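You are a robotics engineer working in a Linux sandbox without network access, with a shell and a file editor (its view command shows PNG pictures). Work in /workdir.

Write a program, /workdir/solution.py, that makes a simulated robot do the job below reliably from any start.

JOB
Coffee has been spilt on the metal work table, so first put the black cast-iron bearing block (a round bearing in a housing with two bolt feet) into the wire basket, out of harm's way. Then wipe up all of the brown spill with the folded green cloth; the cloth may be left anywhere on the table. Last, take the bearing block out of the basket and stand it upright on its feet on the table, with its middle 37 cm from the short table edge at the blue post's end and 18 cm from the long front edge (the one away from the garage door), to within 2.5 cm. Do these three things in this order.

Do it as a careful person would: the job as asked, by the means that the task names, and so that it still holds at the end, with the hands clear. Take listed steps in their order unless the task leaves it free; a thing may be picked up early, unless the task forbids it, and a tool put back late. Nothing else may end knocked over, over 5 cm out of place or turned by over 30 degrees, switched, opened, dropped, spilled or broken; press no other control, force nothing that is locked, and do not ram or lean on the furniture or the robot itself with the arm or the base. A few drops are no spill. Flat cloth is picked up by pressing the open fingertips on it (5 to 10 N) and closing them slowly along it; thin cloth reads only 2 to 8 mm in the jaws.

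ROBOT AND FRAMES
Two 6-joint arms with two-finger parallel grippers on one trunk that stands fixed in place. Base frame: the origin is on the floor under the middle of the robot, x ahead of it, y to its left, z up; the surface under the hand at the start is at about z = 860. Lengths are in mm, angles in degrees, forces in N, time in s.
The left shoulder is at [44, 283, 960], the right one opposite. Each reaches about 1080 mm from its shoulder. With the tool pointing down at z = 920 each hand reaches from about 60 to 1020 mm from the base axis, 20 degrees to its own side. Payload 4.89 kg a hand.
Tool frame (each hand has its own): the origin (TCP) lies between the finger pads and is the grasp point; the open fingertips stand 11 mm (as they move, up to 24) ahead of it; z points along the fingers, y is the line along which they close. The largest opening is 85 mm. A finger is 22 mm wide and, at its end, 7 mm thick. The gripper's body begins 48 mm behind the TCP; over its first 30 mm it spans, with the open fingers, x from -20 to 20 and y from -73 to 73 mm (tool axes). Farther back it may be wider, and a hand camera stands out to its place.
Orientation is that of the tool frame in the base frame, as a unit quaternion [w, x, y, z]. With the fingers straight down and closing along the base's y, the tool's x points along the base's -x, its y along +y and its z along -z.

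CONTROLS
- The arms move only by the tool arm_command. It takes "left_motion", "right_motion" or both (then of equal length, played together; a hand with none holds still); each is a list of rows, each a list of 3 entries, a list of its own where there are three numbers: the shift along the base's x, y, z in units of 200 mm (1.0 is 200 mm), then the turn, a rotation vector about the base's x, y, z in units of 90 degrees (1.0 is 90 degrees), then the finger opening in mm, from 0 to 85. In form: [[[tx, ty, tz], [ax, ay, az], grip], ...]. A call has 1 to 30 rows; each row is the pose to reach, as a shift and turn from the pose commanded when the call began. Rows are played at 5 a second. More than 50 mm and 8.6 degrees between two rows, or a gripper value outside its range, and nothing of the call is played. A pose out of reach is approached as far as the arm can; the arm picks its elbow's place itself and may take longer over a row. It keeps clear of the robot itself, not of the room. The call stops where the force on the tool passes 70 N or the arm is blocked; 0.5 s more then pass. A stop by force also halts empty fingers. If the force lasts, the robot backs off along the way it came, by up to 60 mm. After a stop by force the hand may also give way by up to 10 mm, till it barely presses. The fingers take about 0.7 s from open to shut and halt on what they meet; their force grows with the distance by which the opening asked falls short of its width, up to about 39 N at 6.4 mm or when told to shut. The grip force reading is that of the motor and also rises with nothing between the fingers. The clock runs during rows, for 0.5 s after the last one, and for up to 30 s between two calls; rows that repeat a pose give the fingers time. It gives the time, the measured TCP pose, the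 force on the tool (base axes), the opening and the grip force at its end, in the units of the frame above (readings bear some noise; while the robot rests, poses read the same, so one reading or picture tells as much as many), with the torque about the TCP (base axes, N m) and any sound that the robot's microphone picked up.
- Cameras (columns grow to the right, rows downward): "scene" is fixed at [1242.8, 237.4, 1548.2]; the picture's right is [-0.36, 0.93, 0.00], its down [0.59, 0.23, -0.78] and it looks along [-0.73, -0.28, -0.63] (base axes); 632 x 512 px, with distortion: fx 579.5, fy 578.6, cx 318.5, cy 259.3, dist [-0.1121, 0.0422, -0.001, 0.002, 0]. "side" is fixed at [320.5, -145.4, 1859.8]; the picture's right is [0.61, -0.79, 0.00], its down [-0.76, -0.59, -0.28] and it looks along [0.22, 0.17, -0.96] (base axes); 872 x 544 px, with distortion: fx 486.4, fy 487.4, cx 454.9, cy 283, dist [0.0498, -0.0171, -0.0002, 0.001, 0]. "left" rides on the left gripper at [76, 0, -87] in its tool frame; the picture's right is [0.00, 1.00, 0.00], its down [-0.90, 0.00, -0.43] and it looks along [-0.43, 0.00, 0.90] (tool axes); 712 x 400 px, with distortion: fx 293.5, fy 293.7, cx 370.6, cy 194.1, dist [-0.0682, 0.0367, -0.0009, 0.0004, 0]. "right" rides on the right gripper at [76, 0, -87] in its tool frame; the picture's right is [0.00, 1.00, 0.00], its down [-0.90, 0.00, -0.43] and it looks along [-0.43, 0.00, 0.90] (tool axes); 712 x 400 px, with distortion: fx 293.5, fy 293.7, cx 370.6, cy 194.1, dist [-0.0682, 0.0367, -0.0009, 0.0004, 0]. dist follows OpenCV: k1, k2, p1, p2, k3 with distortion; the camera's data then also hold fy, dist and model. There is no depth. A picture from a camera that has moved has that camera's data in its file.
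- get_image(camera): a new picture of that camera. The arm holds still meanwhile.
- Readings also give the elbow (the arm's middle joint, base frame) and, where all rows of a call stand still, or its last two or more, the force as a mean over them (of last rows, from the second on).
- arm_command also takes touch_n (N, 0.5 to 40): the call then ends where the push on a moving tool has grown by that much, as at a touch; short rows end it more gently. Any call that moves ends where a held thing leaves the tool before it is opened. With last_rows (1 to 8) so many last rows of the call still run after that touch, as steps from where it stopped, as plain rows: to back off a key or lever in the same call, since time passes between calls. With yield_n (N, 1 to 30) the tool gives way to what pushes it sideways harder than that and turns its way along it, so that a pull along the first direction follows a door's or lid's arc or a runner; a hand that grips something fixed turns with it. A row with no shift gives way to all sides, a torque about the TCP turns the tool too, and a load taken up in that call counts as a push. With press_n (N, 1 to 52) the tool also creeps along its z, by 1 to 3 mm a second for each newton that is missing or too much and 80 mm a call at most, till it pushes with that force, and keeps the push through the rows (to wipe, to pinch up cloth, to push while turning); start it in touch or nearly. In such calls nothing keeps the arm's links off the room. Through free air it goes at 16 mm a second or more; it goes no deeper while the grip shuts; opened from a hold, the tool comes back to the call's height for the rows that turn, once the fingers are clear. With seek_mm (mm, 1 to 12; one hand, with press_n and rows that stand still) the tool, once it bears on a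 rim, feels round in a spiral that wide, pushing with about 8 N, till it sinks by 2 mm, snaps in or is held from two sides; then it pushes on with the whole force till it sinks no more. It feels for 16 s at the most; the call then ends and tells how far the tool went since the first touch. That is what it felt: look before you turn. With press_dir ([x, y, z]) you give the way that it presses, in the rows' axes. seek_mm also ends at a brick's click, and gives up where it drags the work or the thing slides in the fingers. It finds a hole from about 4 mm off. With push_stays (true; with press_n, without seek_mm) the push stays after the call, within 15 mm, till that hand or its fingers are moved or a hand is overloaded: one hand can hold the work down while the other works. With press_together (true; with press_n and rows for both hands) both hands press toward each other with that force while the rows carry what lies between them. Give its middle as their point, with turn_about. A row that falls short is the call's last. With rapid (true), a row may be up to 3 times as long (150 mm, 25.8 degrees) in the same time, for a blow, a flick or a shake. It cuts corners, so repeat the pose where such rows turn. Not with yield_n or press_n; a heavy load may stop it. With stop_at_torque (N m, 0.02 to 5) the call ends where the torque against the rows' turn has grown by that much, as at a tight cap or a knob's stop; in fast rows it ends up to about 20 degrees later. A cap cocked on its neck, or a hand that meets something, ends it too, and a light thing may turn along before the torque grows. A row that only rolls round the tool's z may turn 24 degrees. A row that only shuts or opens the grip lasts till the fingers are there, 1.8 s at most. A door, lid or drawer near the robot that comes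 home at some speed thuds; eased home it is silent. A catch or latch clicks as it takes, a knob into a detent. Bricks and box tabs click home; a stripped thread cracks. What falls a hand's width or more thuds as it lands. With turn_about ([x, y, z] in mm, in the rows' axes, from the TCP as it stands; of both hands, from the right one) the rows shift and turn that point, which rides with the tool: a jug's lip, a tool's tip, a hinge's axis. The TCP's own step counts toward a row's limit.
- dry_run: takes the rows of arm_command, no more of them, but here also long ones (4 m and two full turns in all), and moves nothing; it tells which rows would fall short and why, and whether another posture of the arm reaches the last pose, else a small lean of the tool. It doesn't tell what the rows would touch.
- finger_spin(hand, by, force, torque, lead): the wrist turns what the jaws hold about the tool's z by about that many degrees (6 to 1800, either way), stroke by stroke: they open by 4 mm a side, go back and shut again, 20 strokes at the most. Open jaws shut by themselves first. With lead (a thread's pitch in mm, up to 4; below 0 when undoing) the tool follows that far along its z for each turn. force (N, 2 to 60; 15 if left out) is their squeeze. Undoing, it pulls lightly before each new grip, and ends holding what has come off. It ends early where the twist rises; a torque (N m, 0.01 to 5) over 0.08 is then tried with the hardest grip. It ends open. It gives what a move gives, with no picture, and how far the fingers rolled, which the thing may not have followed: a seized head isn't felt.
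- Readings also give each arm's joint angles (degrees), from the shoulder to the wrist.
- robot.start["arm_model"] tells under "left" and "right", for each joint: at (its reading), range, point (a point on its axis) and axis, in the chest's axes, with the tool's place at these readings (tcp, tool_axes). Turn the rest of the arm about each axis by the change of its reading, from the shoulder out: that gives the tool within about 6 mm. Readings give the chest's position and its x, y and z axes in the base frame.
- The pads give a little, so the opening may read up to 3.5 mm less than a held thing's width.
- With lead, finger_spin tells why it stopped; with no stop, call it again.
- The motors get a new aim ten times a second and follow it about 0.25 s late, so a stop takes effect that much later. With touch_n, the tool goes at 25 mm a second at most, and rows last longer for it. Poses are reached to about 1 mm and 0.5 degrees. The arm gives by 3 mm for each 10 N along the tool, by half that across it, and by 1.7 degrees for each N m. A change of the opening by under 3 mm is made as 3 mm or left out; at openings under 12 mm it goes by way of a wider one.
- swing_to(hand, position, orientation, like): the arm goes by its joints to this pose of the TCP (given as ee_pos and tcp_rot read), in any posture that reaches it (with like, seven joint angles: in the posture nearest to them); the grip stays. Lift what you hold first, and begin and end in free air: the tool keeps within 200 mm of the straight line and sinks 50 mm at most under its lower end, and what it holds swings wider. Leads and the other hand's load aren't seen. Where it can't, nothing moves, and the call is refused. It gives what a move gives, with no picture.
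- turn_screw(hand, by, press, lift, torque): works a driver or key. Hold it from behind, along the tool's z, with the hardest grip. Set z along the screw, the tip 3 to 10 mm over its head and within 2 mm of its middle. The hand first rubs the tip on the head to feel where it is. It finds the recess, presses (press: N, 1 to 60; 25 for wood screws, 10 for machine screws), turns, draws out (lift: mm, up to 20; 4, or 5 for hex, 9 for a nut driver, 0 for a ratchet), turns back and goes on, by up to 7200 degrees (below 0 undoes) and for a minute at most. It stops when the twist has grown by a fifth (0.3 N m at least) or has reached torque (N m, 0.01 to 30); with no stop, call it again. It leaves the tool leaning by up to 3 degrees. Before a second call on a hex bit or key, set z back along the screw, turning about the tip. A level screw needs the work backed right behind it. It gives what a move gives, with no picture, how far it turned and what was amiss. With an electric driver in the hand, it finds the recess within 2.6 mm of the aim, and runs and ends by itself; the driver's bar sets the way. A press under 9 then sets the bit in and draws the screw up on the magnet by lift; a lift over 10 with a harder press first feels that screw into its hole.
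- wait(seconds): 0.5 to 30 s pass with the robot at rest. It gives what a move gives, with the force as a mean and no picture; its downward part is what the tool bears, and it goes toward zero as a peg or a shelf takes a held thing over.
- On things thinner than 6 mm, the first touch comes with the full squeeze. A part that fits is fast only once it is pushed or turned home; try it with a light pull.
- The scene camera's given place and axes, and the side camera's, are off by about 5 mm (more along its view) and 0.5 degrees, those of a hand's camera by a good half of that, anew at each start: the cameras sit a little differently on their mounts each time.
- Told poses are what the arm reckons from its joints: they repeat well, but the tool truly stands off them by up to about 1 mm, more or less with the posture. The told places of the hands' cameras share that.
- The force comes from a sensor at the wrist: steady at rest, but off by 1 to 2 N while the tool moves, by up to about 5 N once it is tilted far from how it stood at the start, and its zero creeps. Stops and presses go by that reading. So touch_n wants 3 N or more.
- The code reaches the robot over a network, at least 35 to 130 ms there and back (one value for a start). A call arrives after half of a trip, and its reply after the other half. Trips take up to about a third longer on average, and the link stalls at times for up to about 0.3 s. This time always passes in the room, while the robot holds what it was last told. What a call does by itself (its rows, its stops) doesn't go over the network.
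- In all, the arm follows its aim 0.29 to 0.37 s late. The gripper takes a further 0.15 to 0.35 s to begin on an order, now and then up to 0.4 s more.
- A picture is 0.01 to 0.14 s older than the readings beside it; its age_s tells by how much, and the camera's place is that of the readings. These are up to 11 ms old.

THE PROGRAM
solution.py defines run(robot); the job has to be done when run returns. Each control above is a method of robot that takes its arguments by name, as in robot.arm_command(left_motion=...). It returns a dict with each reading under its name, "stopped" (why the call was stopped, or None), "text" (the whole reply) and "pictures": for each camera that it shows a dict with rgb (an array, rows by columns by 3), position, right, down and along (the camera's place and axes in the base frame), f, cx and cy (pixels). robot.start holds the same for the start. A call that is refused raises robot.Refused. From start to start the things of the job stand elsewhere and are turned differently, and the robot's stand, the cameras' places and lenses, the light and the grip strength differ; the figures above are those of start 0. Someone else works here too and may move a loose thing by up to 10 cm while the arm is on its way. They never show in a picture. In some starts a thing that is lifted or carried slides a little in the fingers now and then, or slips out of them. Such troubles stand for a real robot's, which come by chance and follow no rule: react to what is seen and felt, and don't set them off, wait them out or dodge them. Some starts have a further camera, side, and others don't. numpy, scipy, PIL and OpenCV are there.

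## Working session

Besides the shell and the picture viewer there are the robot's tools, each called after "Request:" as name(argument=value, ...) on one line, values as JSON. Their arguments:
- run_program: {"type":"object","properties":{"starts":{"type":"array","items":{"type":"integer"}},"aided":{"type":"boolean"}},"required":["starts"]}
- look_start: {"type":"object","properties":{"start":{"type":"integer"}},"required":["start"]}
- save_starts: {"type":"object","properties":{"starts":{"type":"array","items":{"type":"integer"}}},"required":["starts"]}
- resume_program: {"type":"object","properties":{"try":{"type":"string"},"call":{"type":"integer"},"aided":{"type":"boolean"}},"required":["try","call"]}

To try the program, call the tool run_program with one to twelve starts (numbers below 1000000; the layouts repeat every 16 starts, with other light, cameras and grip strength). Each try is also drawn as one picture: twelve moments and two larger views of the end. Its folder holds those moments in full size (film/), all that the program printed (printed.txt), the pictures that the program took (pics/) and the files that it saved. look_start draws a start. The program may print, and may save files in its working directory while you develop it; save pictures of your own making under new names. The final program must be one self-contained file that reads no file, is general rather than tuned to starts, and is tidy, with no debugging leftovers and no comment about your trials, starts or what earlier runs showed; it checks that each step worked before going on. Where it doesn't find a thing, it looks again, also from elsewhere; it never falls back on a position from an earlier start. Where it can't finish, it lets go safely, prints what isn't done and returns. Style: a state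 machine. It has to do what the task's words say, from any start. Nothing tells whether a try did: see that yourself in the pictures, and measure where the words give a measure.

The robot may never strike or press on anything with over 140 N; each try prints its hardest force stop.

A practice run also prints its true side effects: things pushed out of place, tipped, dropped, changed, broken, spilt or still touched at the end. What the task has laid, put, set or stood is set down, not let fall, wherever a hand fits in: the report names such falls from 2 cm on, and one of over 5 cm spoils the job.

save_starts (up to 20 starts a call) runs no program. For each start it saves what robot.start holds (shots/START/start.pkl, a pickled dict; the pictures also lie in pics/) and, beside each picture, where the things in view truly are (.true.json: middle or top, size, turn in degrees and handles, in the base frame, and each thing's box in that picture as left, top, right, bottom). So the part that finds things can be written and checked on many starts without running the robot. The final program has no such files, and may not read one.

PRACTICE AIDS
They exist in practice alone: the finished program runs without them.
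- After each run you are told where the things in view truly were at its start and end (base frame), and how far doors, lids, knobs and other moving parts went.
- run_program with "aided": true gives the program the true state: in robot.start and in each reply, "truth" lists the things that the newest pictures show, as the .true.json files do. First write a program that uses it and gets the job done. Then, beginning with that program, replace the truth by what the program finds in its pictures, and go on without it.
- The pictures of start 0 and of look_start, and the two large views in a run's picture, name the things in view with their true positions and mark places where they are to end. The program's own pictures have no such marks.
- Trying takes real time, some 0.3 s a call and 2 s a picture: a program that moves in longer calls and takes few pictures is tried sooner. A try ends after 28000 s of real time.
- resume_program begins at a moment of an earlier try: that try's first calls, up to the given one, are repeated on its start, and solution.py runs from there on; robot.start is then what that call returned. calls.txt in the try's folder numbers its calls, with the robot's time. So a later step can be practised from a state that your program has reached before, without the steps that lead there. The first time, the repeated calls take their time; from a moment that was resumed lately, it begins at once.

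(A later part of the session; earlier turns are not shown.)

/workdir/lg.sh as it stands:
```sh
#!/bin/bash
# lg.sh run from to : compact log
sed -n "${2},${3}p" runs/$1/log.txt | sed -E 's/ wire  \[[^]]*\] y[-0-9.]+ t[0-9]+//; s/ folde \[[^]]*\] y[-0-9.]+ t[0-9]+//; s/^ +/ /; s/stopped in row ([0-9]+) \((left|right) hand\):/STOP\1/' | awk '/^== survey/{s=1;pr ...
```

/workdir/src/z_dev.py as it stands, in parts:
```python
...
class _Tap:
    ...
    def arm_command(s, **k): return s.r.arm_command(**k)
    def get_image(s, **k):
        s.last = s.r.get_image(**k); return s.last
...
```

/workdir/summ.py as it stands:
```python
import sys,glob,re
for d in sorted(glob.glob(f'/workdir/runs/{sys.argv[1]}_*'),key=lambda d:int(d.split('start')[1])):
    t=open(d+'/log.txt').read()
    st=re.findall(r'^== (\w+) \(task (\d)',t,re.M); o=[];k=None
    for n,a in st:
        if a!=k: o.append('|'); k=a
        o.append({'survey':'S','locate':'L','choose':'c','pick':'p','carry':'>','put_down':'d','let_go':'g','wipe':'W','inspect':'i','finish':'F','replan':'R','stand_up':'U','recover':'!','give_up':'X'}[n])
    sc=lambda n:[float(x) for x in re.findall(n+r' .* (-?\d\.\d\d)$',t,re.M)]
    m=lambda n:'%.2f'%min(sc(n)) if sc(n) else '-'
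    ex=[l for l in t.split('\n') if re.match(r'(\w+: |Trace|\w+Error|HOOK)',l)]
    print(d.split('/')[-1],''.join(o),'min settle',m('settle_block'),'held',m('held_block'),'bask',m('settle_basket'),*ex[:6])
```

```bash
cd /workdir
python3 summ.py 013; for s in 52 55; do echo "#### $s"; n=$(grep -n "== wipe" runs/013_start$s/log.txt | head -1 | cut -d: -f1); ./lg.sh 013_start$s $n $((n+62)) | cut -c1-140; done
```

```text
013_start0 |SLcp>R>dgcp>dgc|Wi|Lcp>dgcF min settle 0.76 held 0.62 bask -
013_start5 |SLcp>dgc|WiWi|Lcp>gSLcp>dgcF min settle 0.66 held 0.61 bask -
013_start48 |SLcp>dgc|Wi|Lcp>dgcF min settle 0.74 held 0.75 bask -
013_start49 |SLcp>dgc|Wi|Lcp>dgcF min settle 0.72 held 0.70 bask -
013_start50 |SLcp>dgc|Wi|Lcp>dgcF min settle 0.77 held 0.69 bask -
013_start51 |SLcpcp>gLcp>dgc|WiWiWi|Lcp>gSLcp>dgcF min settle 0.73 held 0.58 bask -
013_start52 |SLcp>dgc|WiWiWiWiWiWiWiWiWiWiWiWiX min settle 0.67 held 0.70 bask -
013_start53 |SLcp>dgc|Wi|Lcp>dgcF min settle 0.71 held 0.59 bask -
013_start55 |SLcp>dgc|WiWiWiWiWiWiWiWiWiWiWiWiX min settle 0.78 held 0.68 bask -
013_start56 |SLcp>R>dgcp>dgc|Wi|Lcp>dgcF min settle 0.71 held 0.63 bask -
#### 52
== wipe (task 1)
 t99.9 l n15 [ 578  214 1042] yaw 0 err 0.7 w 47.9 f [-0.3, 0.5, -0.2]   
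 t102.5 l n6 [ 578  214 1042] yaw 0 err 0.1 w 84.7 f [-0.4, 0.3, -0.3]   
 look 20 left black [506, -300, 907] y-84.0 t0
 t104.7 l n6 [577 214 950] yaw 0 err 1.0 w 84.7 f [-0.2, 0.5, 0.1]   
 look 21 left black [506, -300, 907] y-84.0 t0
 t106.4 l n4 [575 213 903] yaw -0 err 1.0 w 84.7 f [-0.9, 0.1, 0.2]   
 t108.5 l n8 [576 213 890] yaw -0 err 9.0 w 85.0 f [0.1, 0.2, 0.1] {'touch_n': 5} STOP7 the force  
 t111.3 l n9 [563  98 884] yaw 0 err 6.5 w 85.0 f [0.4, 4.0, 9.2] {'press_n': 11}  
 t113.7 l n8 [549  10 884] yaw -0 err 2.6 w 85.0 f [0.3, -2.8, 9.1] {'press_n': 11}  
 t116.1 l n8 [552 -34 883] yaw 1 err 2.4 w 85.0 f [3.5, 1.0, 10.3] {'press_n': 11}  
 t118.5 l n8 [563  24 883] yaw -0 err 3.3 w 85.0 f [-4.2, 0.6, 11.7] {'press_n': 11}  
 t120.9 l n8 [525 -22 883] yaw -1 err 3.3 w 85.0 f [3.5, -2.1, 10.3] {'press_n': 11}  
 t123.2 l n8 [550  13 883] yaw 0 err 1.3 w 85.0 f [-0.4, -2.5, 11.2] {'press_n': 11}  
 t124.5 l n8 [552  26 886] yaw 0 err 103.9 w 85.0 f [-0.6, -1.5, 5.7] {'press_n': 11} STOP4 the held t 
 t126.5 l n6 [ 551   24 1033] yaw -0 err 3.4 w 84.7 f [0.3, -0.2, -0.4]   
== inspect (task 1)
 t128.6 l n6 [ 542   25 1155] yaw 0 err 0.6 w 84.7 f [-0.8, -0.8, -0.1]   
 look 22 left black [506, -300, 907] y-84.0 t0
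 table [392. 312.] spot [572. -58.] cloth [556  33 860] yaw 14 tilt 0 roll 0 spill 1106 [555.  -4. 860.]
== wipe (task 1)
 t130.7 l n5 [ 556   34 1041] yaw -0 err 1.0 w 84.7 f [0.1, 0.1, 0.0]   
 look 23 left black [506, -300, 907] y-84.0 t0
 t132.9 l n6 [555  33 951] yaw -0 err 0.6 w 84.7 f [0.2, 0.3, 0.2]   
 look 24 left black [506, -300, 907] y-84.0 t0
 t134.6 l n4 [554  33 903] yaw 0 err 0.5 w 84.7 f [-0.5, 0.3, -0.1]   
 t136.7 l n8 [554  33 890] yaw 0 err 8.7 w 85.0 f [-0.9, 0.5, 0.9] {'touch_n': 5} STOP7 the force  
 t139.7 l n9 [578  12 884] yaw 0 err 5.8 w 85.0 f [-4.2, 1.5, 9.2] {'press_n': 11}  
 t142.1 l n8 [520  -7 884] yaw -1 err 3.5 w 85.0 f [1.9, -4.5, 9.6] {'press_n': 11}  
 t144.5 l n8 [577 -17 883] yaw 1 err 3.3 w 85.0 f [0.6, 4.6, 10.4] {'press_n': 11}  
 t146.9 l n8 [533  21 883] yaw -1 err 3.0 w 85.0 f [-2.9, -2.9, 10.4] {'press_n': 11}  
 t149.3 l n8 [555  63 883] yaw 0 err 0.9 w 85.0 f [-2.6, -4.6, 11.0] {'press_n': 11}  
 t150.8 l n8 [557  96 886] yaw 0 err 84.7 w 85.0 f [-0.3, 0.8, 4.5] {'press_n': 11} STOP5 the held t 
 t152.8 l n6 [ 556   94 1034] yaw 1 err 2.9 w 84.7 f [-0.3, 0.5, -0.5]   
== inspect (task 1)
 t154.9 l n6 [ 541   26 1154] yaw -0 err 0.5 w 84.7 f [-0.7, -0.3, -0.4]   
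 look 25 left black [506, -300, 907] y-84.0 t0
 table [392. 312.] spot [572. -58.] cloth [559  93 860] yaw 14 tilt 0 roll 0 spill 501 [547.  18. 860.]
== wipe (task 1)
 t157.2 l n6 [ 560   93 1042] yaw -0 err 0.9 w 84.7 f [-0.3, 0.4, -0.3]   
 look 26 left black [506, -300, 907] y-84.0 t0
 t159.3 l n6 [559  94 951] yaw -0 err 0.6 w 84.7 f [-0.4, -0.2, -0.5]   
 look 27 left black [506, -300, 907] y-84.0 t0
 t161.1 l n4 [558  94 903] yaw -0 err 0.4 w 84.7 f [-0.4, 0.7, 0.3]   
 t163.4 l n8 [559  93 887] yaw 0 err 6.3 w 85.0 f [0.4, 0.2, 2.1] {'touch_n': 5} STOP8 the force  
 t166.2 l n9 [547  50 884] yaw -0 err 3.7 w 85.0 f [-0.6, -3.0, 10.3] {'press_n': 11}  
 t168.6 l n8 [533  -7 883] yaw 0 err 2.9 w 85.0 f [4.8, -0.8, 10.5] {'press_n': 11}  
 t171.0 l n8 [572  36 883] yaw 1 err 3.0 w 85.0 f [-4.6, 1.7, 12.1] {'press_n': 11}  
 t172.3 l n8 [577  23 886] yaw 0 err 61.9 w 85.0 f [0.6, -1.3, 4.9] {'press_n': 11} STOP4 the held t 
 t174.2 l n6 [ 577   24 1034] yaw 0 err 2.3 w 84.7 f [-0.3, -0.1, -0.2]   
== inspect (task 1)
 t176.4 l n6 [ 533   48 1154] yaw -0 err 0.5 w 84.7 f [-0.3, -0.7, 0.5]   
 look 28 left black [506, -300, 907] y-84.0 t0
 table [392. 312.] spot [572. -58.] cloth [578  25 860] yaw 13 tilt 0 roll 0 spill 501 [547.  18. 860.]
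== wipe (task 1)
 t178.7 l n6 [ 578   24 1041] yaw 1 err 0.6 w 84.7 f [-0.3, -0.1, 0.4]   
 look 29 left black [506, -300, 907] y-84.0 t0
 t180.8 l n6 [578  25 952] yaw -0 err 1.1 w 84.7 f [-0.1, 0.2, -0.4]   
 look 30 left black [506, -300, 907] y-84.0 t0
 t182.8 l n5 [577  25 903] yaw -0 err 0.4 w 84.7 f [0.3, -0.4, -0.3]   
 t185.0 l n8 [576  24 889] yaw -0 err 8.0 w 85.0 f [-1.0, 0.0, 0.2] {'touch_n': 5} STOP8 the force  
 t187.7 l n9 [579  20 884] yaw 0 err 5.0 w 85.0 f [-2.0, 4.3, 10.7] {'press_n': 11}  
 t190.1 l n8 [519  33 884] yaw -1 err 2.5 w 85.0 f [-1.3, -4.4, 10.3] {'press_n': 11}  
#### 55
== wipe (task 1)
 t101.9 l n14 [ 566  277 1041] yaw -0 err 0.5 w 48.0 f [0.3, 0.0, -0.4]   
 t104.4 l n6 [ 566  277 1041] yaw -1 err 0.1 w 85.0 f [0.2, 0.4, 0.0]   
 look 21 left black [542, -205, 907] y-24.0 t0
 t106.6 l n6 [565 277 950] yaw 0 err 0.7 w 85.0 f [-0.1, 0.1, 0.5]   
 look 22 left black [542, -205, 907] y-24.0 t0
 t108.3 l n4 [563 277 904] yaw 0 err 0.9 w 85.0 f [0.4, 0.3, 0.1]   
 t110.7 l n8 [563 276 887] yaw 0 err 6.1 w 85.0 f [0.6, 0.4, 2.3] {'touch_n': 5} STOP8 the force  
 t113.5 l n9 [590 162 884] yaw 0 err 3.3 w 85.0 f [-1.1, 3.8, 10.9] {'press_n': 11}  
 t115.8 l n8 [622 126 884] yaw 0 err 0.2 w 85.0 f [-2.7, 1.0, 10.9] {'press_n': 11}  
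 t118.2 l n8 [580  81 884] yaw -0 err 1.7 w 85.0 f [1.6, -2.3, 9.9] {'press_n': 11}  
 t120.5 l n8 [637 100 884] yaw 1 err 2.6 w 85.0 f [-1.9, 2.5, 9.7] {'press_n': 11}  
 t122.7 l n8 [580  82 886] yaw -0 err 32.4 w 85.0 f [-0.4, 0.8, 6.6] {'press_n': 11} STOP8 the held t 
 t124.7 l n6 [ 580   81 1033] yaw -1 err 2.6 w 85.0 f [0.2, 0.1, -0.1]   
== inspect (task 1)
 t126.9 l n6 [ 592  132 1155] yaw -0 err 1.3 w 85.0 f [0.1, 0.4, -0.1]   
 look 23 left black [542, -205, 907] y-24.0 t0
 table [442. 414.] spot [622.  44.] cloth [583  90 860] yaw 41 tilt 0 roll 0 spill 1427 [606. 101. 860.]
== wipe (task 1)
 t129.2 l n6 [ 583   89 1041] yaw -0 err 0.6 w 85.0 f [0.1, 0.1, 0.1]   
 look 24 left black [542, -205, 907] y-24.0 t0
 t131.4 l n6 [582  89 951] yaw -0 err 0.7 w 85.0 f [0.1, 0.1, 0.6]   
 look 25 left black [542, -205, 907] y-24.0 t0
 t133.3 l n4 [580  88 903] yaw 1 err 0.3 w 85.0 f [0.1, 0.4, -0.1]   
 t135.6 l n8 [580  88 888] yaw -0 err 6.6 w 85.0 f [0.1, -0.5, 2.8] {'touch_n': 5} STOP8 the force  
 t138.4 l n9 [638 100 884] yaw 0 err 3.8 w 85.0 f [-1.7, 4.7, 10.2] {'press_n': 11}  
 t140.7 l n8 [578 111 883] yaw -0 err 2.8 w 85.0 f [0.1, -2.3, 11.9] {'press_n': 11}  
 t143.1 l n8 [623  72 883] yaw 0 err 1.6 w 85.0 f [2.2, 1.3, 10.0] {'press_n': 11}  
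 t145.4 l n8 [605 129 882] yaw -0 err 1.5 w 85.0 f [-3.5, -1.1, 12.0] {'press_n': 11}  
 t147.8 l n8 [610 186 883] yaw -1 err 1.4 w 85.0 f [1.6, -3.8, 12.2] {'press_n': 11}  
 t149.5 l n7 [610 234 886] yaw 0 err 59.4 w 85.0 f [-1.1, 0.2, 6.8] {'press_n': 11} STOP6 the held t 
 t151.4 l n6 [ 609  233 1034] yaw 0 err 2.4 w 85.0 f [0.6, -0.2, -0.4]   
== inspect (task 1)
 t153.5 l n6 [ 593  131 1154] yaw 0 err 0.8 w 85.0 f [0.1, -0.2, 0.2]   
 look 26 left black [542, -205, 907] y-24.0 t0
 table [442. 414.] spot [622.  44.] cloth [612 232 860] yaw 41 tilt 0 roll 0 spill 324 [604. 129. 860.]
== wipe (task 1)
 t155.8 l n6 [ 612  232 1041] yaw -0 err 0.7 w 85.0 f [0.2, 0.1, 0.0]   
 look 27 left black [542, -205, 907] y-24.0 t0
 t158.1 l n6 [611 232 951] yaw 0 err 0.5 w 85.0 f [0.0, 0.1, 0.1]   
 look 28 left black [542, -205, 907] y-24.0 t0
 t159.9 l n4 [610 232 903] yaw -0 err 0.5 w 85.0 f [0.2, -0.1, 0.2]   
 t162.1 l n8 [610 232 890] yaw 0 err 8.5 w 85.0 f [0.5, -0.7, 0.8] {'touch_n': 5} STOP8 the force  
 t164.8 l n9 [604 141 884] yaw -1 err 5.2 w 85.0 f [-0.6, -3.0, 9.6] {'press_n': 11}  
 t167.2 l n8 [606  94 884] yaw 0 err 2.0 w 85.0 f [4.9, 0.4, 9.8] {'press_n': 11}  
 t169.6 l n8 [617 152 883] yaw -0 err 2.7 w 85.0 f [-4.9, 0.5, 10.9] {'press_n': 11}  
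 t171.9 l n8 [578 108 883] yaw -0 err 2.3 w 85.0 f [4.4, -1.9, 10.4] {'press_n': 11}  
 t174.2 l n8 [604 142 883] yaw 0 err 1.0 w 85.0 f [0.6, -2.6, 10.7] {'press_n': 11}  
 t176.5 l n8 [609 233 886] yaw -0 err 26.7 w 85.0 f [-2.1, 2.6, 9.1] {'press_n': 11} STOP8 the held t 
 t178.5 l n6 [ 608  232 1033] yaw -0 err 2.9 w 85.0 f [0.3, -0.1, 0.5]   
== inspect (task 1)
 t180.5 l n6 [ 590  159 1154] yaw -0 err 0.3 w 85.0 f [0.7, 0.2, 0.1]   
 look 29 left black [542, -205, 907] y-24.0 t0
 table [442. 414.] spot [622.  44.] cloth [612 233 860] yaw 40 tilt 0 roll 0 spill 294 [603. 130. 860.]
== wipe (task 1)
 t182.8 l n6 [ 613  234 1042] yaw 0 err 0.9 w 85.0 f [0.5, -0.7, 0.5]   
 look 30 left black [542, -205, 907] y-24.0 t0
 t185.0 l n6 [612 234 951] yaw -1 err 0.6 w 85.0 f [0.2, -0.4, 0.4]   
 look 31 left black [542, -205, 907] y-24.0 t0
 t186.8 l n4 [612 234 903] yaw 0 err 0.5 w 85.0 f [0.4, -0.1, 0.2]   
 t188.9 l n8 [611 233 891] yaw 0 err 9.6 w 85.0 f [0.5, -0.1, 0.6] {'touch_n': 5} STOP7 the force  
 t191.7 l n9 [603 140 884] yaw -0 err 6.5 w 85.0 f [1.8, -4.1, 9.3] {'press_n': 11}  
 t194.0 l n8 [605  95 883] yaw 0 err 2.3 w 85.0 f [5.5, 0.9, 11.2] {'press_n': 11}  
```

```bash
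cd /workdir && for s in 5 55; do echo "### $s"; grep -n "STOP\|stopped in row" runs/013_start$s/log.txt | cut -c1-170 | head -30; grep -n "70" runs/013_start$s/calls.txt | head -5 | cut -c1-300; done
```

```text
### 5
80:   t86.4 l n15 [ 528 -205  913] yaw -151 err 15.0 w 31.2 f [0.1, -1.4, -5.3] {'touch_n': 4} stopped in row 10 (left hand): the force 
95:   t107.1 l n8 [464 283 888] yaw 0 err 6.7 w 85.0 f [-0.1, -0.5, 0.8] {'touch_n': 5} stopped in row 8 (left hand): the force  
96:   t108.8 l n9 [472 266 886] yaw -0 err 103.4 w 85.0 f [-0.1, 0.1, 3.3] {'press_n': 11} stopped in row 5 (left hand): the force  
108:   t121.0 l n8 [473 267 890] yaw -0 err 8.5 w 85.0 f [0.6, -0.3, 1.6] {'touch_n': 5} stopped in row 7 (left hand): the force  
222:   t272.9 l n15 [576  46 901] yaw -150 err 22.9 w 31.2 f [0.7, -1.8, -5.6] {'touch_n': 4} stopped in row 5 (left hand): the force  
70:70 125.9 s arm_command
### 55
75:   t93.0 l n15 [ 533 -206  913] yaw -24 err 20.8 w 31.2 f [-0.5, 0.7, -1.7] {'touch_n': 4} stopped in row 7 (left hand): the force  
89:   t110.7 l n8 [563 276 887] yaw 0 err 6.1 w 85.0 f [0.6, 0.4, 2.3] {'touch_n': 5} stopped in row 8 (left hand): the force  
94:   t122.7 l n8 [580  82 886] yaw -0 err 32.4 w 85.0 f [-0.4, 0.8, 6.6] {'press_n': 11} stopped in row 8 (left hand): the held t 
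106:   t135.6 l n8 [580  88 888] yaw -0 err 6.6 w 85.0 f [0.1, -0.5, 2.8] {'touch_n': 5} stopped in row 8 (left hand): the force  
112:   t149.5 l n7 [610 234 886] yaw 0 err 59.4 w 85.0 f [-1.1, 0.2, 6.8] {'press_n': 11} stopped in row 6 (left hand): the held t 
124:   t162.1 l n8 [610 232 890] yaw 0 err 8.5 w 85.0 f [0.5, -0.7, 0.8] {'touch_n': 5} stopped in row 8 (left hand): the force  
130:   t176.5 l n8 [609 233 886] yaw -0 err 26.7 w 85.0 f [-2.1, 2.6, 9.1] {'press_n': 11} stopped in row 8 (left hand): the held t 
142:   t188.9 l n8 [611 233 891] yaw 0 err 9.6 w 85.0 f [0.5, -0.1, 0.6] {'touch_n': 5} stopped in row 7 (left hand): the force  
148:   t202.4 l n8 [605 154 886] yaw 0 err 106.2 w 85.0 f [0.5, 0.5, 6.1] {'press_n': 11} stopped in row 4 (left hand): the held t 
160:   t215.1 l n8 [606 164 887] yaw 0 err 6.2 w 85.0 f [0.7, -0.4, 3.1] {'touch_n': 5} stopped in row 8 (left hand): the force  
166:   t228.6 l n7 [608 207 886] yaw 0 err 86.2 w 85.0 f [1.9, -1.2, 5.6] {'press_n': 11} stopped in row 4 (left hand): the held t 
178:   t241.3 l n8 [609 205 890] yaw 0 err 9.0 w 85.0 f [0.5, 0.4, 1.5] {'touch_n': 5} stopped in row 7 (left hand): the force  
183:   t253.9 l n8 [604 159 885] yaw -1 err 2.2 w 85.0 f [-0.2, 0.1, 5.5] {'press_n': 11} stopped in row 8 (left hand): the held t 
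195:   t266.4 l n8 [604 158 889] yaw -0 err 8.1 w 85.0 f [0.6, -0.1, 0.7] {'touch_n': 5} stopped in row 8 (left hand): the force  
200:   t278.9 l n8 [608 209 885] yaw -1 err 2.1 w 85.0 f [-0.8, 0.3, 5.8] {'press_n': 11} stopped in row 8 (left hand): the held t 
212:   t291.6 l n8 [609 204 888] yaw -0 err 7.1 w 85.0 f [0.7, -0.3, 1.5] {'touch_n': 5} stopped in row 8 (left hand): the force  
218:   t304.6 l n8 [605 159 886] yaw 0 err 117.8 w 85.0 f [-0.5, 0.7, 5.1] {'press_n': 11} stopped in row 1 (left hand): the held t 
230:   t316.9 l n8 [605 158 890] yaw -0 err 8.5 w 85.0 f [1.1, -0.2, 1.0] {'touch_n': 5} stopped in row 8 (left hand): the force  
231:   t319.3 l n9 [604 153 886] yaw -0 err 41.4 w 85.0 f [-2.0, -0.8, 5.0] {'press_n': 11} stopped in row 8 (left hand): the force  
243:   t331.7 l n8 [605 150 888] yaw 0 err 6.6 w 85.0 f [0.4, 0.4, 2.8] {'touch_n': 5} stopped in row 8 (left hand): the force  
249:   t345.1 l n6 [610 220 886] yaw -0 err 73.0 w 85.0 f [-0.6, 0.2, 6.7] {'press_n': 11} stopped in row 4 (left hand): the held t 
261:   t358.1 l n8 [610 221 888] yaw -0 err 6.5 w 85.0 f [0.7, -1.0, 3.2] {'touch_n': 5} stopped in row 8 (left hand): the force  
267:   t371.6 l n8 [605 158 886] yaw 0 err 106.2 w 85.0 f [0.5, 0.4, 6.5] {'press_n': 11} stopped in row 4 (left hand): the held t 
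279:   t384.1 l n8 [606 159 889] yaw 0 err 7.9 w 85.0 f [0.4, 0.4, 1.5] {'touch_n': 5} stopped in row 8 (left hand): the force  
285:   t397.6 l n6 [609 221 886] yaw 0 err 71.7 w 85.0 f [0.1, 1.0, 5.8] {'press_n': 11} stopped in row 4 (left hand): the held t 
70:70 140.7 s arm_command
170:170 314.7 s arm_command
201:201 370.3 s arm_command
```

```bash
cd /workdir && n=$(grep -n "== choose" runs/013_start51/log.txt | head -1 | cut -d: -f1); ./lg.sh 013_start51 $n $((n+40)) | cut -c1-130; echo ...; n=$(grep -n "== choose (task 2" runs/013_start51/log.txt | head -1 | cut -d: -f1); ./lg.sh 013_start51 $n $((n+50)) | cut -c1-130 | head -34;  echo "### 5"; n=$(grep -n "== choose (task 2" runs/013_start5/log.txt | head -1 | cut -d: -f1); ./lg.sh 013_start5 $n $((n+50)) | cut -c1-130 | head -30
```

```text
== choose (task 0)
 way left (917,20,907|-93) (767,-1,907|-3) (681,-45,907|-3) (653,-95,988|-18) (632,-231,988|-63) (603,-245,921|-63)
== pick (task 0)
 t55.7 l n8 [927 102 999] yaw -90 err 0.8 w 85.0 f [2.5, 0.7, 0.4]   
 t58.1 l n6 [927 103 998] yaw -90 err 0.4 w 48.3 f [2.6, 0.9, 0.6]   
 look 6 left black [923, 13, 893] y-90.0 t0
 settle_block [924  14 893] yaw 91 tilt 1 roll 0 0.84
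 t59.6 l n3 [928 102 998] yaw -90 err 0.8 w 48.3 f [2.3, 1.1, 0.8]   
== choose (task 0)
 way left (917,20,907|-93) (767,-1,907|-3) (695,-37,907|-3) (653,-95,988|-18) (632,-231,988|-63) (603,-245,921|-63)
== pick (task 0)
 t63.9 l n3 [ 918  102 1000] yaw -89 err 0.3 w 48.3 f [2.7, 1.2, 0.7]   
 look 7 left black [923, 13, 893] y-90.0 t0
 settle_block [925  15 893] yaw 92 tilt 1 roll 0 0.81
 t66.2 l n7 [919  56 940] yaw -88 err 0.3 w 48.3 f [2.5, 1.5, 0.7]   
 look 8 left black [923, 13, 893] y-90.0 t0
 settle_block [925  15 892] yaw 92 tilt 1 roll 1 0.81
 t69.6 l n12 [920  19 899] yaw -88 err 0.6 w 48.3 f [2.4, 1.1, 0.6] {'touch_n': 6}  
 t72.2 l n6 [920  20 899] yaw -88 err 0.4 w 31.4 f [2.2, 1.1, 0.5]   
== carry (task 0)
 t73.5 l n3 [913  26 913] yaw -93 err 0.2 w 31.4 f [2.7, 1.0, -5.9]   
 look 9 left black [917, 19, 907] y-94.0 t1
 held_block [917  20 906] yaw 86 tilt 0 roll 0 0.77
 look 10 right black [917, 19, 907] y-94.0 t1
 t78.5 l n19 [762  -6 914] yaw -3 err 0.7 w 31.4 f [1.4, -1.1, 1.1]   
== let_go (task 0)
 t80.9 l n6 [762  -6 913] yaw -3 err 0.5 w 48.0 f [0.2, -1.0, -0.1]   
 t83.4 l n9 [ 678   -2 1013] yaw -3 err 0.3 w 48.0 f [0.3, -0.5, -0.6]   
 look 11 left black [779, -3, 893] y-3.0 t0
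 settle_block [778  -2 893] yaw 177 tilt 0 roll 0 0.89
== locate (task 0)
 t86.3 l n8 [ 783    6 1055] yaw 0 err 0.4 w 48.0 f [-0.6, -0.1, 0.2]   
 look 12 left black [779, -3, 893] y-3.0 t0
 search_block [906 144 903] yaw 24 tilt 86 roll 62 0.52
 search_block [862 130 920] yaw 91 tilt 34 roll 4 0.55
 search_block [779  -2 893] yaw 177 tilt 1 roll -0 0.87
 search_block [ 791 -194  908] yaw -90 tilt 79 roll -79 0.52
 t91.2 l n5 [ 707   -2 1026] yaw -0 err 0.7 w 48.0 f [0.3, 0.1, 0.1]   
 look 13 left black [779, -3, 893] y-3.0 t0
 search_block [779  -2 892] yaw 176 tilt 0 roll -0 0.88
== choose (task 0)
...
== choose (task 2)
 way left (603,-245,921|-63) (632,-231,988|-63) (653,-95,988|-18) (674,-6,907|-18)
== pick (task 2)
 t238.8 r n4 [ 555 -164 1109] yaw -60 err 1.0 w 85.0 f [-0.5, 0.6, 0.2]   
 t243.9 r n21 [ 507 -541 1289] yaw 75 err 0.7 w 85.0 f [0.9, 1.0, 0.2]   
 t248.5 l n18 [ 562 -172 1015] yaw -64 err 0.8 w 84.8 f [2.4, 0.6, 0.0]   
 t251.0 l n6 [ 562 -172 1015] yaw -64 err 0.1 w 48.0 f [2.2, 0.9, 0.1]   
 look 37 right black [604, -246, 907] y-63.0 t0
 look 38 left black [604, -246, 907] y-63.0 t0
 settle_block [ 605 -248  906] yaw 116 tilt 0 roll -0 0.77
 t253.5 l n7 [ 583 -214  954] yaw -64 err 0.5 w 48.0 f [2.4, 0.6, 0.0]   
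 look 39 left black [604, -246, 907] y-63.0 t0
 settle_block [ 603 -246  907] yaw 116 tilt 0 roll 0 0.79
 t257.0 l n11 [ 597 -243  913] yaw -65 err 0.2 w 48.0 f [2.0, 0.7, 0.4] {'touch_n': 6}  
 t259.4 l n6 [ 597 -243  913] yaw -64 err 0.1 w 31.4 f [2.4, 1.2, 0.4]   
== carry (task 2)
 t260.7 l n3 [ 597 -243  927] yaw -63 err 0.6 w 31.4 f [2.4, 0.6, -6.6]   
 look 40 left black [603, -247, 921] y-63.0 t0
 held_block [ 604 -247  920] yaw 117 tilt 1 roll -0 0.58
 t262.6 l n6 [ 626 -230  994] yaw -63 err 0.8 w 0.0 f [2.1, 0.5, -0.1]  STOP6 the held t 
== let_go (task 2)
 t265.2 l n6 [ 626 -230  994] yaw -63 err 0.3 w 48.3 f [2.1, 0.4, 0.1]   
 t267.8 l n9 [ 587 -156 1094] yaw -63 err 0.3 w 48.3 f [2.3, 0.4, -0.4]   
 look 41 left black [616, -241, 907] y-63.0 t0
 settle_block [ 617 -241  907] yaw 116 tilt 1 roll 0 0.73
== survey (task 2)
 find_basket [ 603 -245  858] yaw 27 tilt 0 roll 0 0.74
 table [494. 364.] spot [674.  -6.] cloth [664 248 860] yaw 54 tilt 0 roll 0 spill 0 
== locate (task 2)
 t306.4 l n15 [ 490  370 1291] yaw -80 err 0.3 w 85.0 f [2.4, 0.5, -0.2]   
 t309.3 r n10 [ 610 -308 1098] yaw 80 err 0.8 w 85.0 f [0.1, 0.8, 0.0]   
 look 46 right black [616, -241, 907] y-63.0 t0
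### 5
== choose (task 2)
 way left (526,-211,921|-150) (526,-179,921|-165) (526,-163,965|-165) (542,-147,988|-165) (590,-83,988|-135) (606,-35,988|-135) (5
== pick (task 2)
 t163.7 l n6 [ 604 -164 1011] yaw -151 err 0.8 w 85.0 f [0.6, -2.1, 0.2]   
 t166.2 l n6 [ 604 -164 1011] yaw -151 err 0.2 w 48.0 f [0.7, -2.1, 0.2]   
 look 32 right black [526, -211, 907] y-151.0 t0
 look 33 left black [526, -211, 907] y-151.0 t0
 settle_block [ 526 -210  906] yaw 29 tilt 1 roll 1 0.68
 t168.6 l n7 [ 559 -187  954] yaw -151 err 0.4 w 48.0 f [0.4, -1.9, 0.3]   
 look 34 left black [526, -211, 907] y-151.0 t0
 settle_block [ 524 -211  906] yaw 27 tilt 1 roll 1 0.66
 t171.8 l n12 [ 526 -205  912] yaw -153 err 0.4 w 48.0 f [0.5, -2.0, -0.4] {'touch_n': 6}  
 t174.3 l n6 [ 527 -205  913] yaw -153 err 0.5 w 31.2 f [0.2, -0.8, 0.9]   
== carry (task 2)
 t175.5 l n3 [ 528 -205  927] yaw -150 err 0.8 w 31.2 f [0.2, -1.7, 1.4]   
== let_go (task 2)
 t177.8 l n6 [ 528 -205  926] yaw -150 err 1.2 w 48.0 f [0.1, -1.9, -0.1]   
 t180.3 l n9 [ 600 -164 1026] yaw -150 err 0.7 w 48.0 f [0.7, -1.7, -0.3]   
 look 35 left black [526, -211, 907] y-151.0 t0
 settle_block [ 525 -210  906] yaw 29 tilt 1 roll 1 0.81
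== survey (task 2)
 find_basket [ 524 -212  864] yaw 90 tilt 1 roll -1 0.71
 table [394. 410.] spot [574.  40.] cloth [562 293 860] yaw 2 tilt 0 roll 0 spill 0 
== locate (task 2)
 t225.2 l n15 [ 490  369 1291] yaw -80 err 0.5 w 85.0 f [-0.1, -1.3, 0.7]   
 t228.2 r n11 [ 441 -242 1118] yaw 20 err 0.2 w 85.0 f [-0.3, 0.1, 0.3]   
 t229.7 r n4 [ 457 -236 1050] yaw 20 err 0.2 w 85.0 f [-0.3, 0.3, 0.7]   
 look 40 right black [526, -211, 907] y-151.0 t0
 search_block [ 526 -211  909] yaw 29 tilt 0 roll -0 0.89
 t232.0 r n3 [ 459 -236 1042] yaw 20 err 0.9 w 85.0 f [-0.2, -0.3, 0.4]   
```

```bash
cd /workdir && sed -n 54,62p runs/013_start5/calls.txt; sed -n 88,100p runs/013_start5/log.txt | cut -c1-150; grep -n "table \[" runs/013_start5/log.txt | head -3; cp solution.py /tmp/sol_013.py; cat > solution.py <<'P'
import numpy as np
def run(robot):
    p=np.array(robot.start['left_ee_pos']); print(p, robot.start['text'][:300])
    d=np.array([555,95,p[2]])-p; n=int(np.ceil(np.linalg.norm(d)/18))
    rows=[[[0,0,0],[0,0,0],85]]*2+[[(d*k/n/200).tolist(),[0,0,0],85] for k in range(1,8)]
    r=robot.arm_command(left_motion=rows,press_n=11); print(r['text'][:900])
P
```

```text
54 101.2 s get_image
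55 103.1 s arm_command
56 103.2 s get_image
57 104.9 s arm_command
58 107.1 s arm_command
59 108.8 s arm_command
60 110.7 s arm_command
61 113.0 s arm_command
62 113.1 s get_image
   t95.9 l n19 [ 650  105 1190] yaw -28 err 0.2 w 48.0 f [-0.1, 0.1, 0.6]   
   t98.6 l n10 [ 465  279 1041] yaw -0 err 0.4 w 48.0 f [0.1, -0.4, 0.9]   
   t101.1 l n6 [ 465  279 1041] yaw -0 err 0.2 w 85.0 f [0.6, -0.1, 0.5]   
   look 23 left black [526, -211, 907] y-151.0 t0 folde [463, 286, 870] y-179.0 t0
   t103.1 l n6 [463 282 951] yaw 0 err 0.4 w 85.0 f [0.1, -0.2, 0.5]   
   look 24 left black [526, -211, 907] y-151.0 t0 folde [463, 286, 870] y-179.0 t0
   t104.9 l n5 [464 283 903] yaw 0 err 0.3 w 85.0 f [0.1, -0.2, 0.3]   
   t107.1 l n8 [464 283 888] yaw 0 err 6.7 w 85.0 f [-0.1, -0.5, 0.8] {'touch_n': 5} stopped in row 8 (left hand): the force  
   t108.8 l n9 [472 266 886] yaw -0 err 103.4 w 85.0 f [-0.1, 0.1, 3.3] {'press_n': 11} stopped in row 5 (left hand): the force  
   t110.7 l n6 [ 472  266 1036] yaw -0 err 0.4 w 85.0 f [0.3, -0.3, 0.0]   
== inspect (task 1)
   t113.0 l n7 [ 541  124 1154] yaw 1 err 0.5 w 85.0 f [0.6, -0.4, 0.2]   
   look 25 left black [526, -211, 907] y-151.0 t0 wire  [520, -210, 960] y0.0 t0 folde [472, 270, 870] y-179.0 t0
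23:      table [394. 410.] spot [574.  40.] cloth [465 279 860] yaw 92 tilt 0 roll 0 spill 1232 [554.  95. 860.]
101:      table [394. 410.] spot [574.  40.] cloth [473 262 860] yaw 1 tilt 0 roll 0 spill 1475 [554.  98. 860.]
122:      table [394. 410.] spot [574.  40.] cloth [563 291 860] yaw 92 tilt 0 roll 0 spill 0 
```

Request:
resume_program(try="013_start5", call=58, aided=true)

```text
start 5: the program ran to its end; ended at 110 s after 1 calls; force stops 0; side effects: folded cloth is still touched; picture: runs/014_start5/film.png
truly, at the start (base frame, mm): black pillow block bearing middle [804.0, 53.0, 893.0], turned -90.0 degrees; wire parts basket top [520.0, -210.0, 874.0], turned 0.0 degrees; folded cleaning cloth middle [463.0, 286.0, 870.0], turned -179.0 degrees; table front strip top [525.0, -370.0, 860.0], turned -90.0 degrees; wire parts basket middle [520.0, -210.0, 960.0], turned 0.0 degrees; dark v-belt sheave middle [804.0, 202.0, 872.0], turned -90.0 degrees; split coupling cover middle [810.0, 326.0, 892.0], turned -90.0 degrees; bearing inner ring middle [802.0, 53.0, 892.0], turned to 0.0 degrees (shut 0.0, open 360.0); polished stepped shaft middle [872.0, 177.0, 873.0], turned -90.0 degrees
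truly, at the end (base frame, mm): black pillow block bearing middle [526.0, -211.0, 907.0], turned -151.0 degrees; wire parts basket top [520.0, -210.0, 874.0], turned 0.0 degrees; folded cleaning cloth middle [516.0, 179.0, 866.0], turned -179.0 degrees; table front strip top [525.0, -370.0, 860.0], turned -90.0 degrees; dark v-belt sheave middle [804.0, 202.0, 872.0], turned -90.0 degrees; split coupling cover middle [810.0, 326.0, 892.0], turned -90.0 degrees; polished stepped shaft middle [872.0, 177.0, 873.0], turned -90.0 degrees; bearing inner ring middle [525.0, -210.0, 906.0], turned to 0.1 degrees (shut 0.0, open 360.0); wire parts basket middle [520.0, -210.0, 960.0], turned 0.0 degrees; long puller jaw middle [928.0, 185.0, 868.0], turned to -0.0 degrees (shut -4.0, open 45.0); short puller jaw middle [949.0, 153.0, 868.0], turned to -0.0 degrees (shut -4.0, open 45.0); two-jaw gear puller middle [966.0, 183.0, 871.0], turned -146.0 degrees
truly, parts that move: bearing inner ring turns from 0 (shut) to 360 (open) degrees: 0 at the start, 0 to 0.1 on the way, 0.1 at the end; long puller jaw turns from -4 (shut) to 45 (open) degrees: -0 at the start, -0 to -0 on the way, -0 at the end; short puller jaw turns from -4 (shut) to 45 (open) degrees: -0 at the start, -0 to -0 on the way, -0 at the end; puller forcing screw turns from 0 (shut) to 6912 (open) degrees: 1440 at the start, 1440 to 1440 on the way, 1440 at the end
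[463.9 283.4 887.7] clock: 107.1
left_ee_pos: [463.9, 283.4, 887.7]
left_tcp_rot: [0.0, -0.001, 1.0, -0.001]
left_contact_force: [-0.1, -0.5, 0.8]
left_ft_torque: [0.08, 0.04, 0.02]
left_gripper_width: 85.2
left_grip_force: 0.0
left_joint angles: [0.3, 0.9, 0.0, 129.7, 130.7, 89.9, 0.4]
left_elbow: [67.1, 413.0, 1385.0
clock: 109.6
left_ee_pos: [516.8, 174.6, 883.5]
left_tcp_rot: [0.0, -0.001, 1.0, 0.001]
left_contact_force: [-2.9, 3.0, 9.0]
left_ft_torque: [0.06, 0.06, 0.01]
left_gripper_width: 85.5
left_grip_force: 1.0
left_joint angles: [13.3, 13.3, 0.0, 116.0, 129.2, 90.1, 13.4]
left_elbow: [154.0, 391.1, 1373.9]
right_ee_pos: [506.7, -540.6, 1289.4]
right_tcp_rot: [0.152, -0.598, 0.778, 0.121]
right_contact_force: [0.2, -0.3, 0.8]
right_ft_torque: [0.0, 0.0, 0.0]
right_gripper_width: 85.2
right_grip_force: 0.0
right_joint angles: [-42.7, -0.9, 0.0, 68.8, 56.6, 70.5, -119.8]
right_elbow: [59.9, -410.0, 1384.9]
left joints allow a turn about the tool's z of: [180.0, -160.0]
chest position: [-0.3, -0.3, 960.0]
chest axes: [[1.0, 0.0, 0.0002], [0.0, 1.0, 0.0], [-0.0002, 0.0, 1.0]]
```

```bash
cd /workdir && grep -n " 110.7 s" runs/013_start55/calls.txt; cat > solution.py <<'P'
import numpy as np
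def run(robot):
    r=robot.start; p=lambda: np.array(r['left_ee_pos'])
    mid=np.array([605,100.]); A=np.array([612,299.])
    pts=[mid]+[mid+32*np.array([np.cos(a),-np.sin(a)]) for a in np.radians(np.arange(-90,631,30))]+[mid,A]
    for N in (7,11,7,11,7,11,5,5):
        way=[]; q=p()[:2]
        for t in pts:
            n=max(1,int(np.ceil(np.linalg.norm(t-q)/18))); way+=[q+(t-q)*k/n for k in range(1,n+1)]; q=t
        way=np.array(way); ev=[]; zs=[]
        for _ in range(20):
            if not len(way): break
            q=p()[:2]; rows=np.vstack([q,way[:7]])
            r=robot.arm_command(left_motion=[[[*((w-q)/200),0],[0,0,0],85] for w in rows],press_n=N)
            zs.append(round(p()[2]))
            if r['stopped']:
                ev.append((p().round().tolist(),r['stopped'][:110])); way=way[np.argmin(np.linalg.norm(rows-p()[:2],axis=1)):]
            else: way=way[7:]
        im=robot.get_image(camera='left')
        c=[t['centre'] for t in im['truth'] if t['name'].startswith('folded')]
        print(N,zs,p().round(),c,*ev)
P
```

```text
54:54 110.7 s arm_command
```

Request:
resume_program(try="013_start55", call=54, aided=true)

```text
start 55: the program ran to its end; ended at 260 s after 75 calls; force stops 0; side effects: folded cloth is still touched; picture: runs/015_start55/film.png
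truly, at the start (base frame, mm): black pillow block bearing middle [873.0, 63.0, 893.0], turned -90.0 degrees; wire parts basket top [541.0, -201.0, 874.0], turned -24.0 degrees; folded cleaning cloth middle [567.0, 279.0, 870.0], turned 130.0 degrees; table front strip top [575.0, -370.0, 860.0], turned -90.0 degrees; wire parts basket middle [541.0, -201.0, 960.0], turned -24.0 degrees; split coupling cover middle [860.0, 326.0, 892.0], turned -90.0 degrees; dark v-belt sheave middle [854.0, 202.0, 872.0], turned -90.0 degrees; polished stepped shaft middle [922.0, 177.0, 873.0], turned -90.0 degrees; bearing inner ring middle [871.0, 63.0, 892.0], turned to 0.0 degrees (shut 0.0, open 360.0); long puller jaw middle [978.0, 185.0, 868.0], turned to -0.0 degrees (shut -4.0, open 45.0)
truly, at the end (base frame, mm): black pillow block bearing middle [542.0, -205.0, 907.0], turned -24.0 degrees; wire parts basket top [541.0, -201.0, 874.0], turned -24.0 degrees; folded cleaning cloth middle [637.0, 297.0, 868.0], turned 125.0 degrees; table front strip top [575.0, -370.0, 860.0], turned -90.0 degrees; split coupling cover middle [860.0, 326.0, 892.0], turned -90.0 degrees; dark v-belt sheave middle [854.0, 202.0, 872.0], turned -90.0 degrees; polished stepped shaft middle [922.0, 177.0, 873.0], turned -90.0 degrees; long puller jaw middle [978.0, 185.0, 868.0], turned to -0.0 degrees (shut -4.0, open 45.0); short puller jaw middle [999.0, 153.0, 868.0], turned to -0.0 degrees (shut -4.0, open 45.0); two-jaw gear puller middle [1016.0, 183.0, 871.0], turned -146.0 degrees
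truly, parts that move: bearing inner ring turns from 0 (shut) to 360 (open) degrees: 0 at the start, -0.3 to 0 on the way, 0 at the end; long puller jaw turns from -4 (shut) to 45 (open) degrees: -0 at the start, -0 to -0 on the way, -0 at the end; short puller jaw turns from -4 (shut) to 45 (open) degrees: -0 at the start, -0 to -0 on the way, -0 at the end; puller forcing screw turns from 0 (shut) to 6912 (open) degrees: 1440 at the start, 1440 to 1440 on the way, 1440 at the end
7 [886, 886, 885, 885, 885, 885, 885, 885] [612. 299. 885.] [[617.0, 301.0, 867.0]]
11 [884, 884, 884, 883, 883, 886, 884, 883, 883] [612. 300. 883.] [[618.0, 300.0, 867.0]] ([578.0, 116.0, 886.0], 'stopped in row 4 (left hand): the held thing left the tool; the commanded pose is now the measured one')
7 [886, 885, 885, 885, 885, 885, 885, 885] [613. 299. 885.] [[621.0, 301.0, 867.0]] ([610.0, 233.0, 886.0], 'stopped in row 7 (left hand): the held thing left the tool; the commanded pose is now the measured one')
11 [884, 884, 884, 883, 883, 884, 883, 884] [612. 299. 884.] [[621.0, 299.0, 867.0]]
7 [886, 886, 885, 885, 885, 885, 885, 885, 885] [612. 299. 885.] [[625.0, 301.0, 867.0]] ([611.0, 283.0, 886.0], 'stopped in row 4 (left hand): the held thing left the tool; the commanded pose is now the measured one')
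11 [884, 884, 883, 883, 883, 883, 883, 883] [612. 299. 883.] [[625.0, 298.0, 867.0]]
5 [886, 886, 886, 886, 886, 886, 886, 886, 886] [612. 299. 886.] [[627.0, 297.0, 868.0]] ([611.0, 283.0, 886.0], 'stopped in row 4 (left hand): the held thing left the tool; the commanded pose is now the measured one')
5 [887, 886, 887, 886, 886, 886, 886, 886] [612. 298. 886.] [[637.0, 297.0, 868.0]]
```

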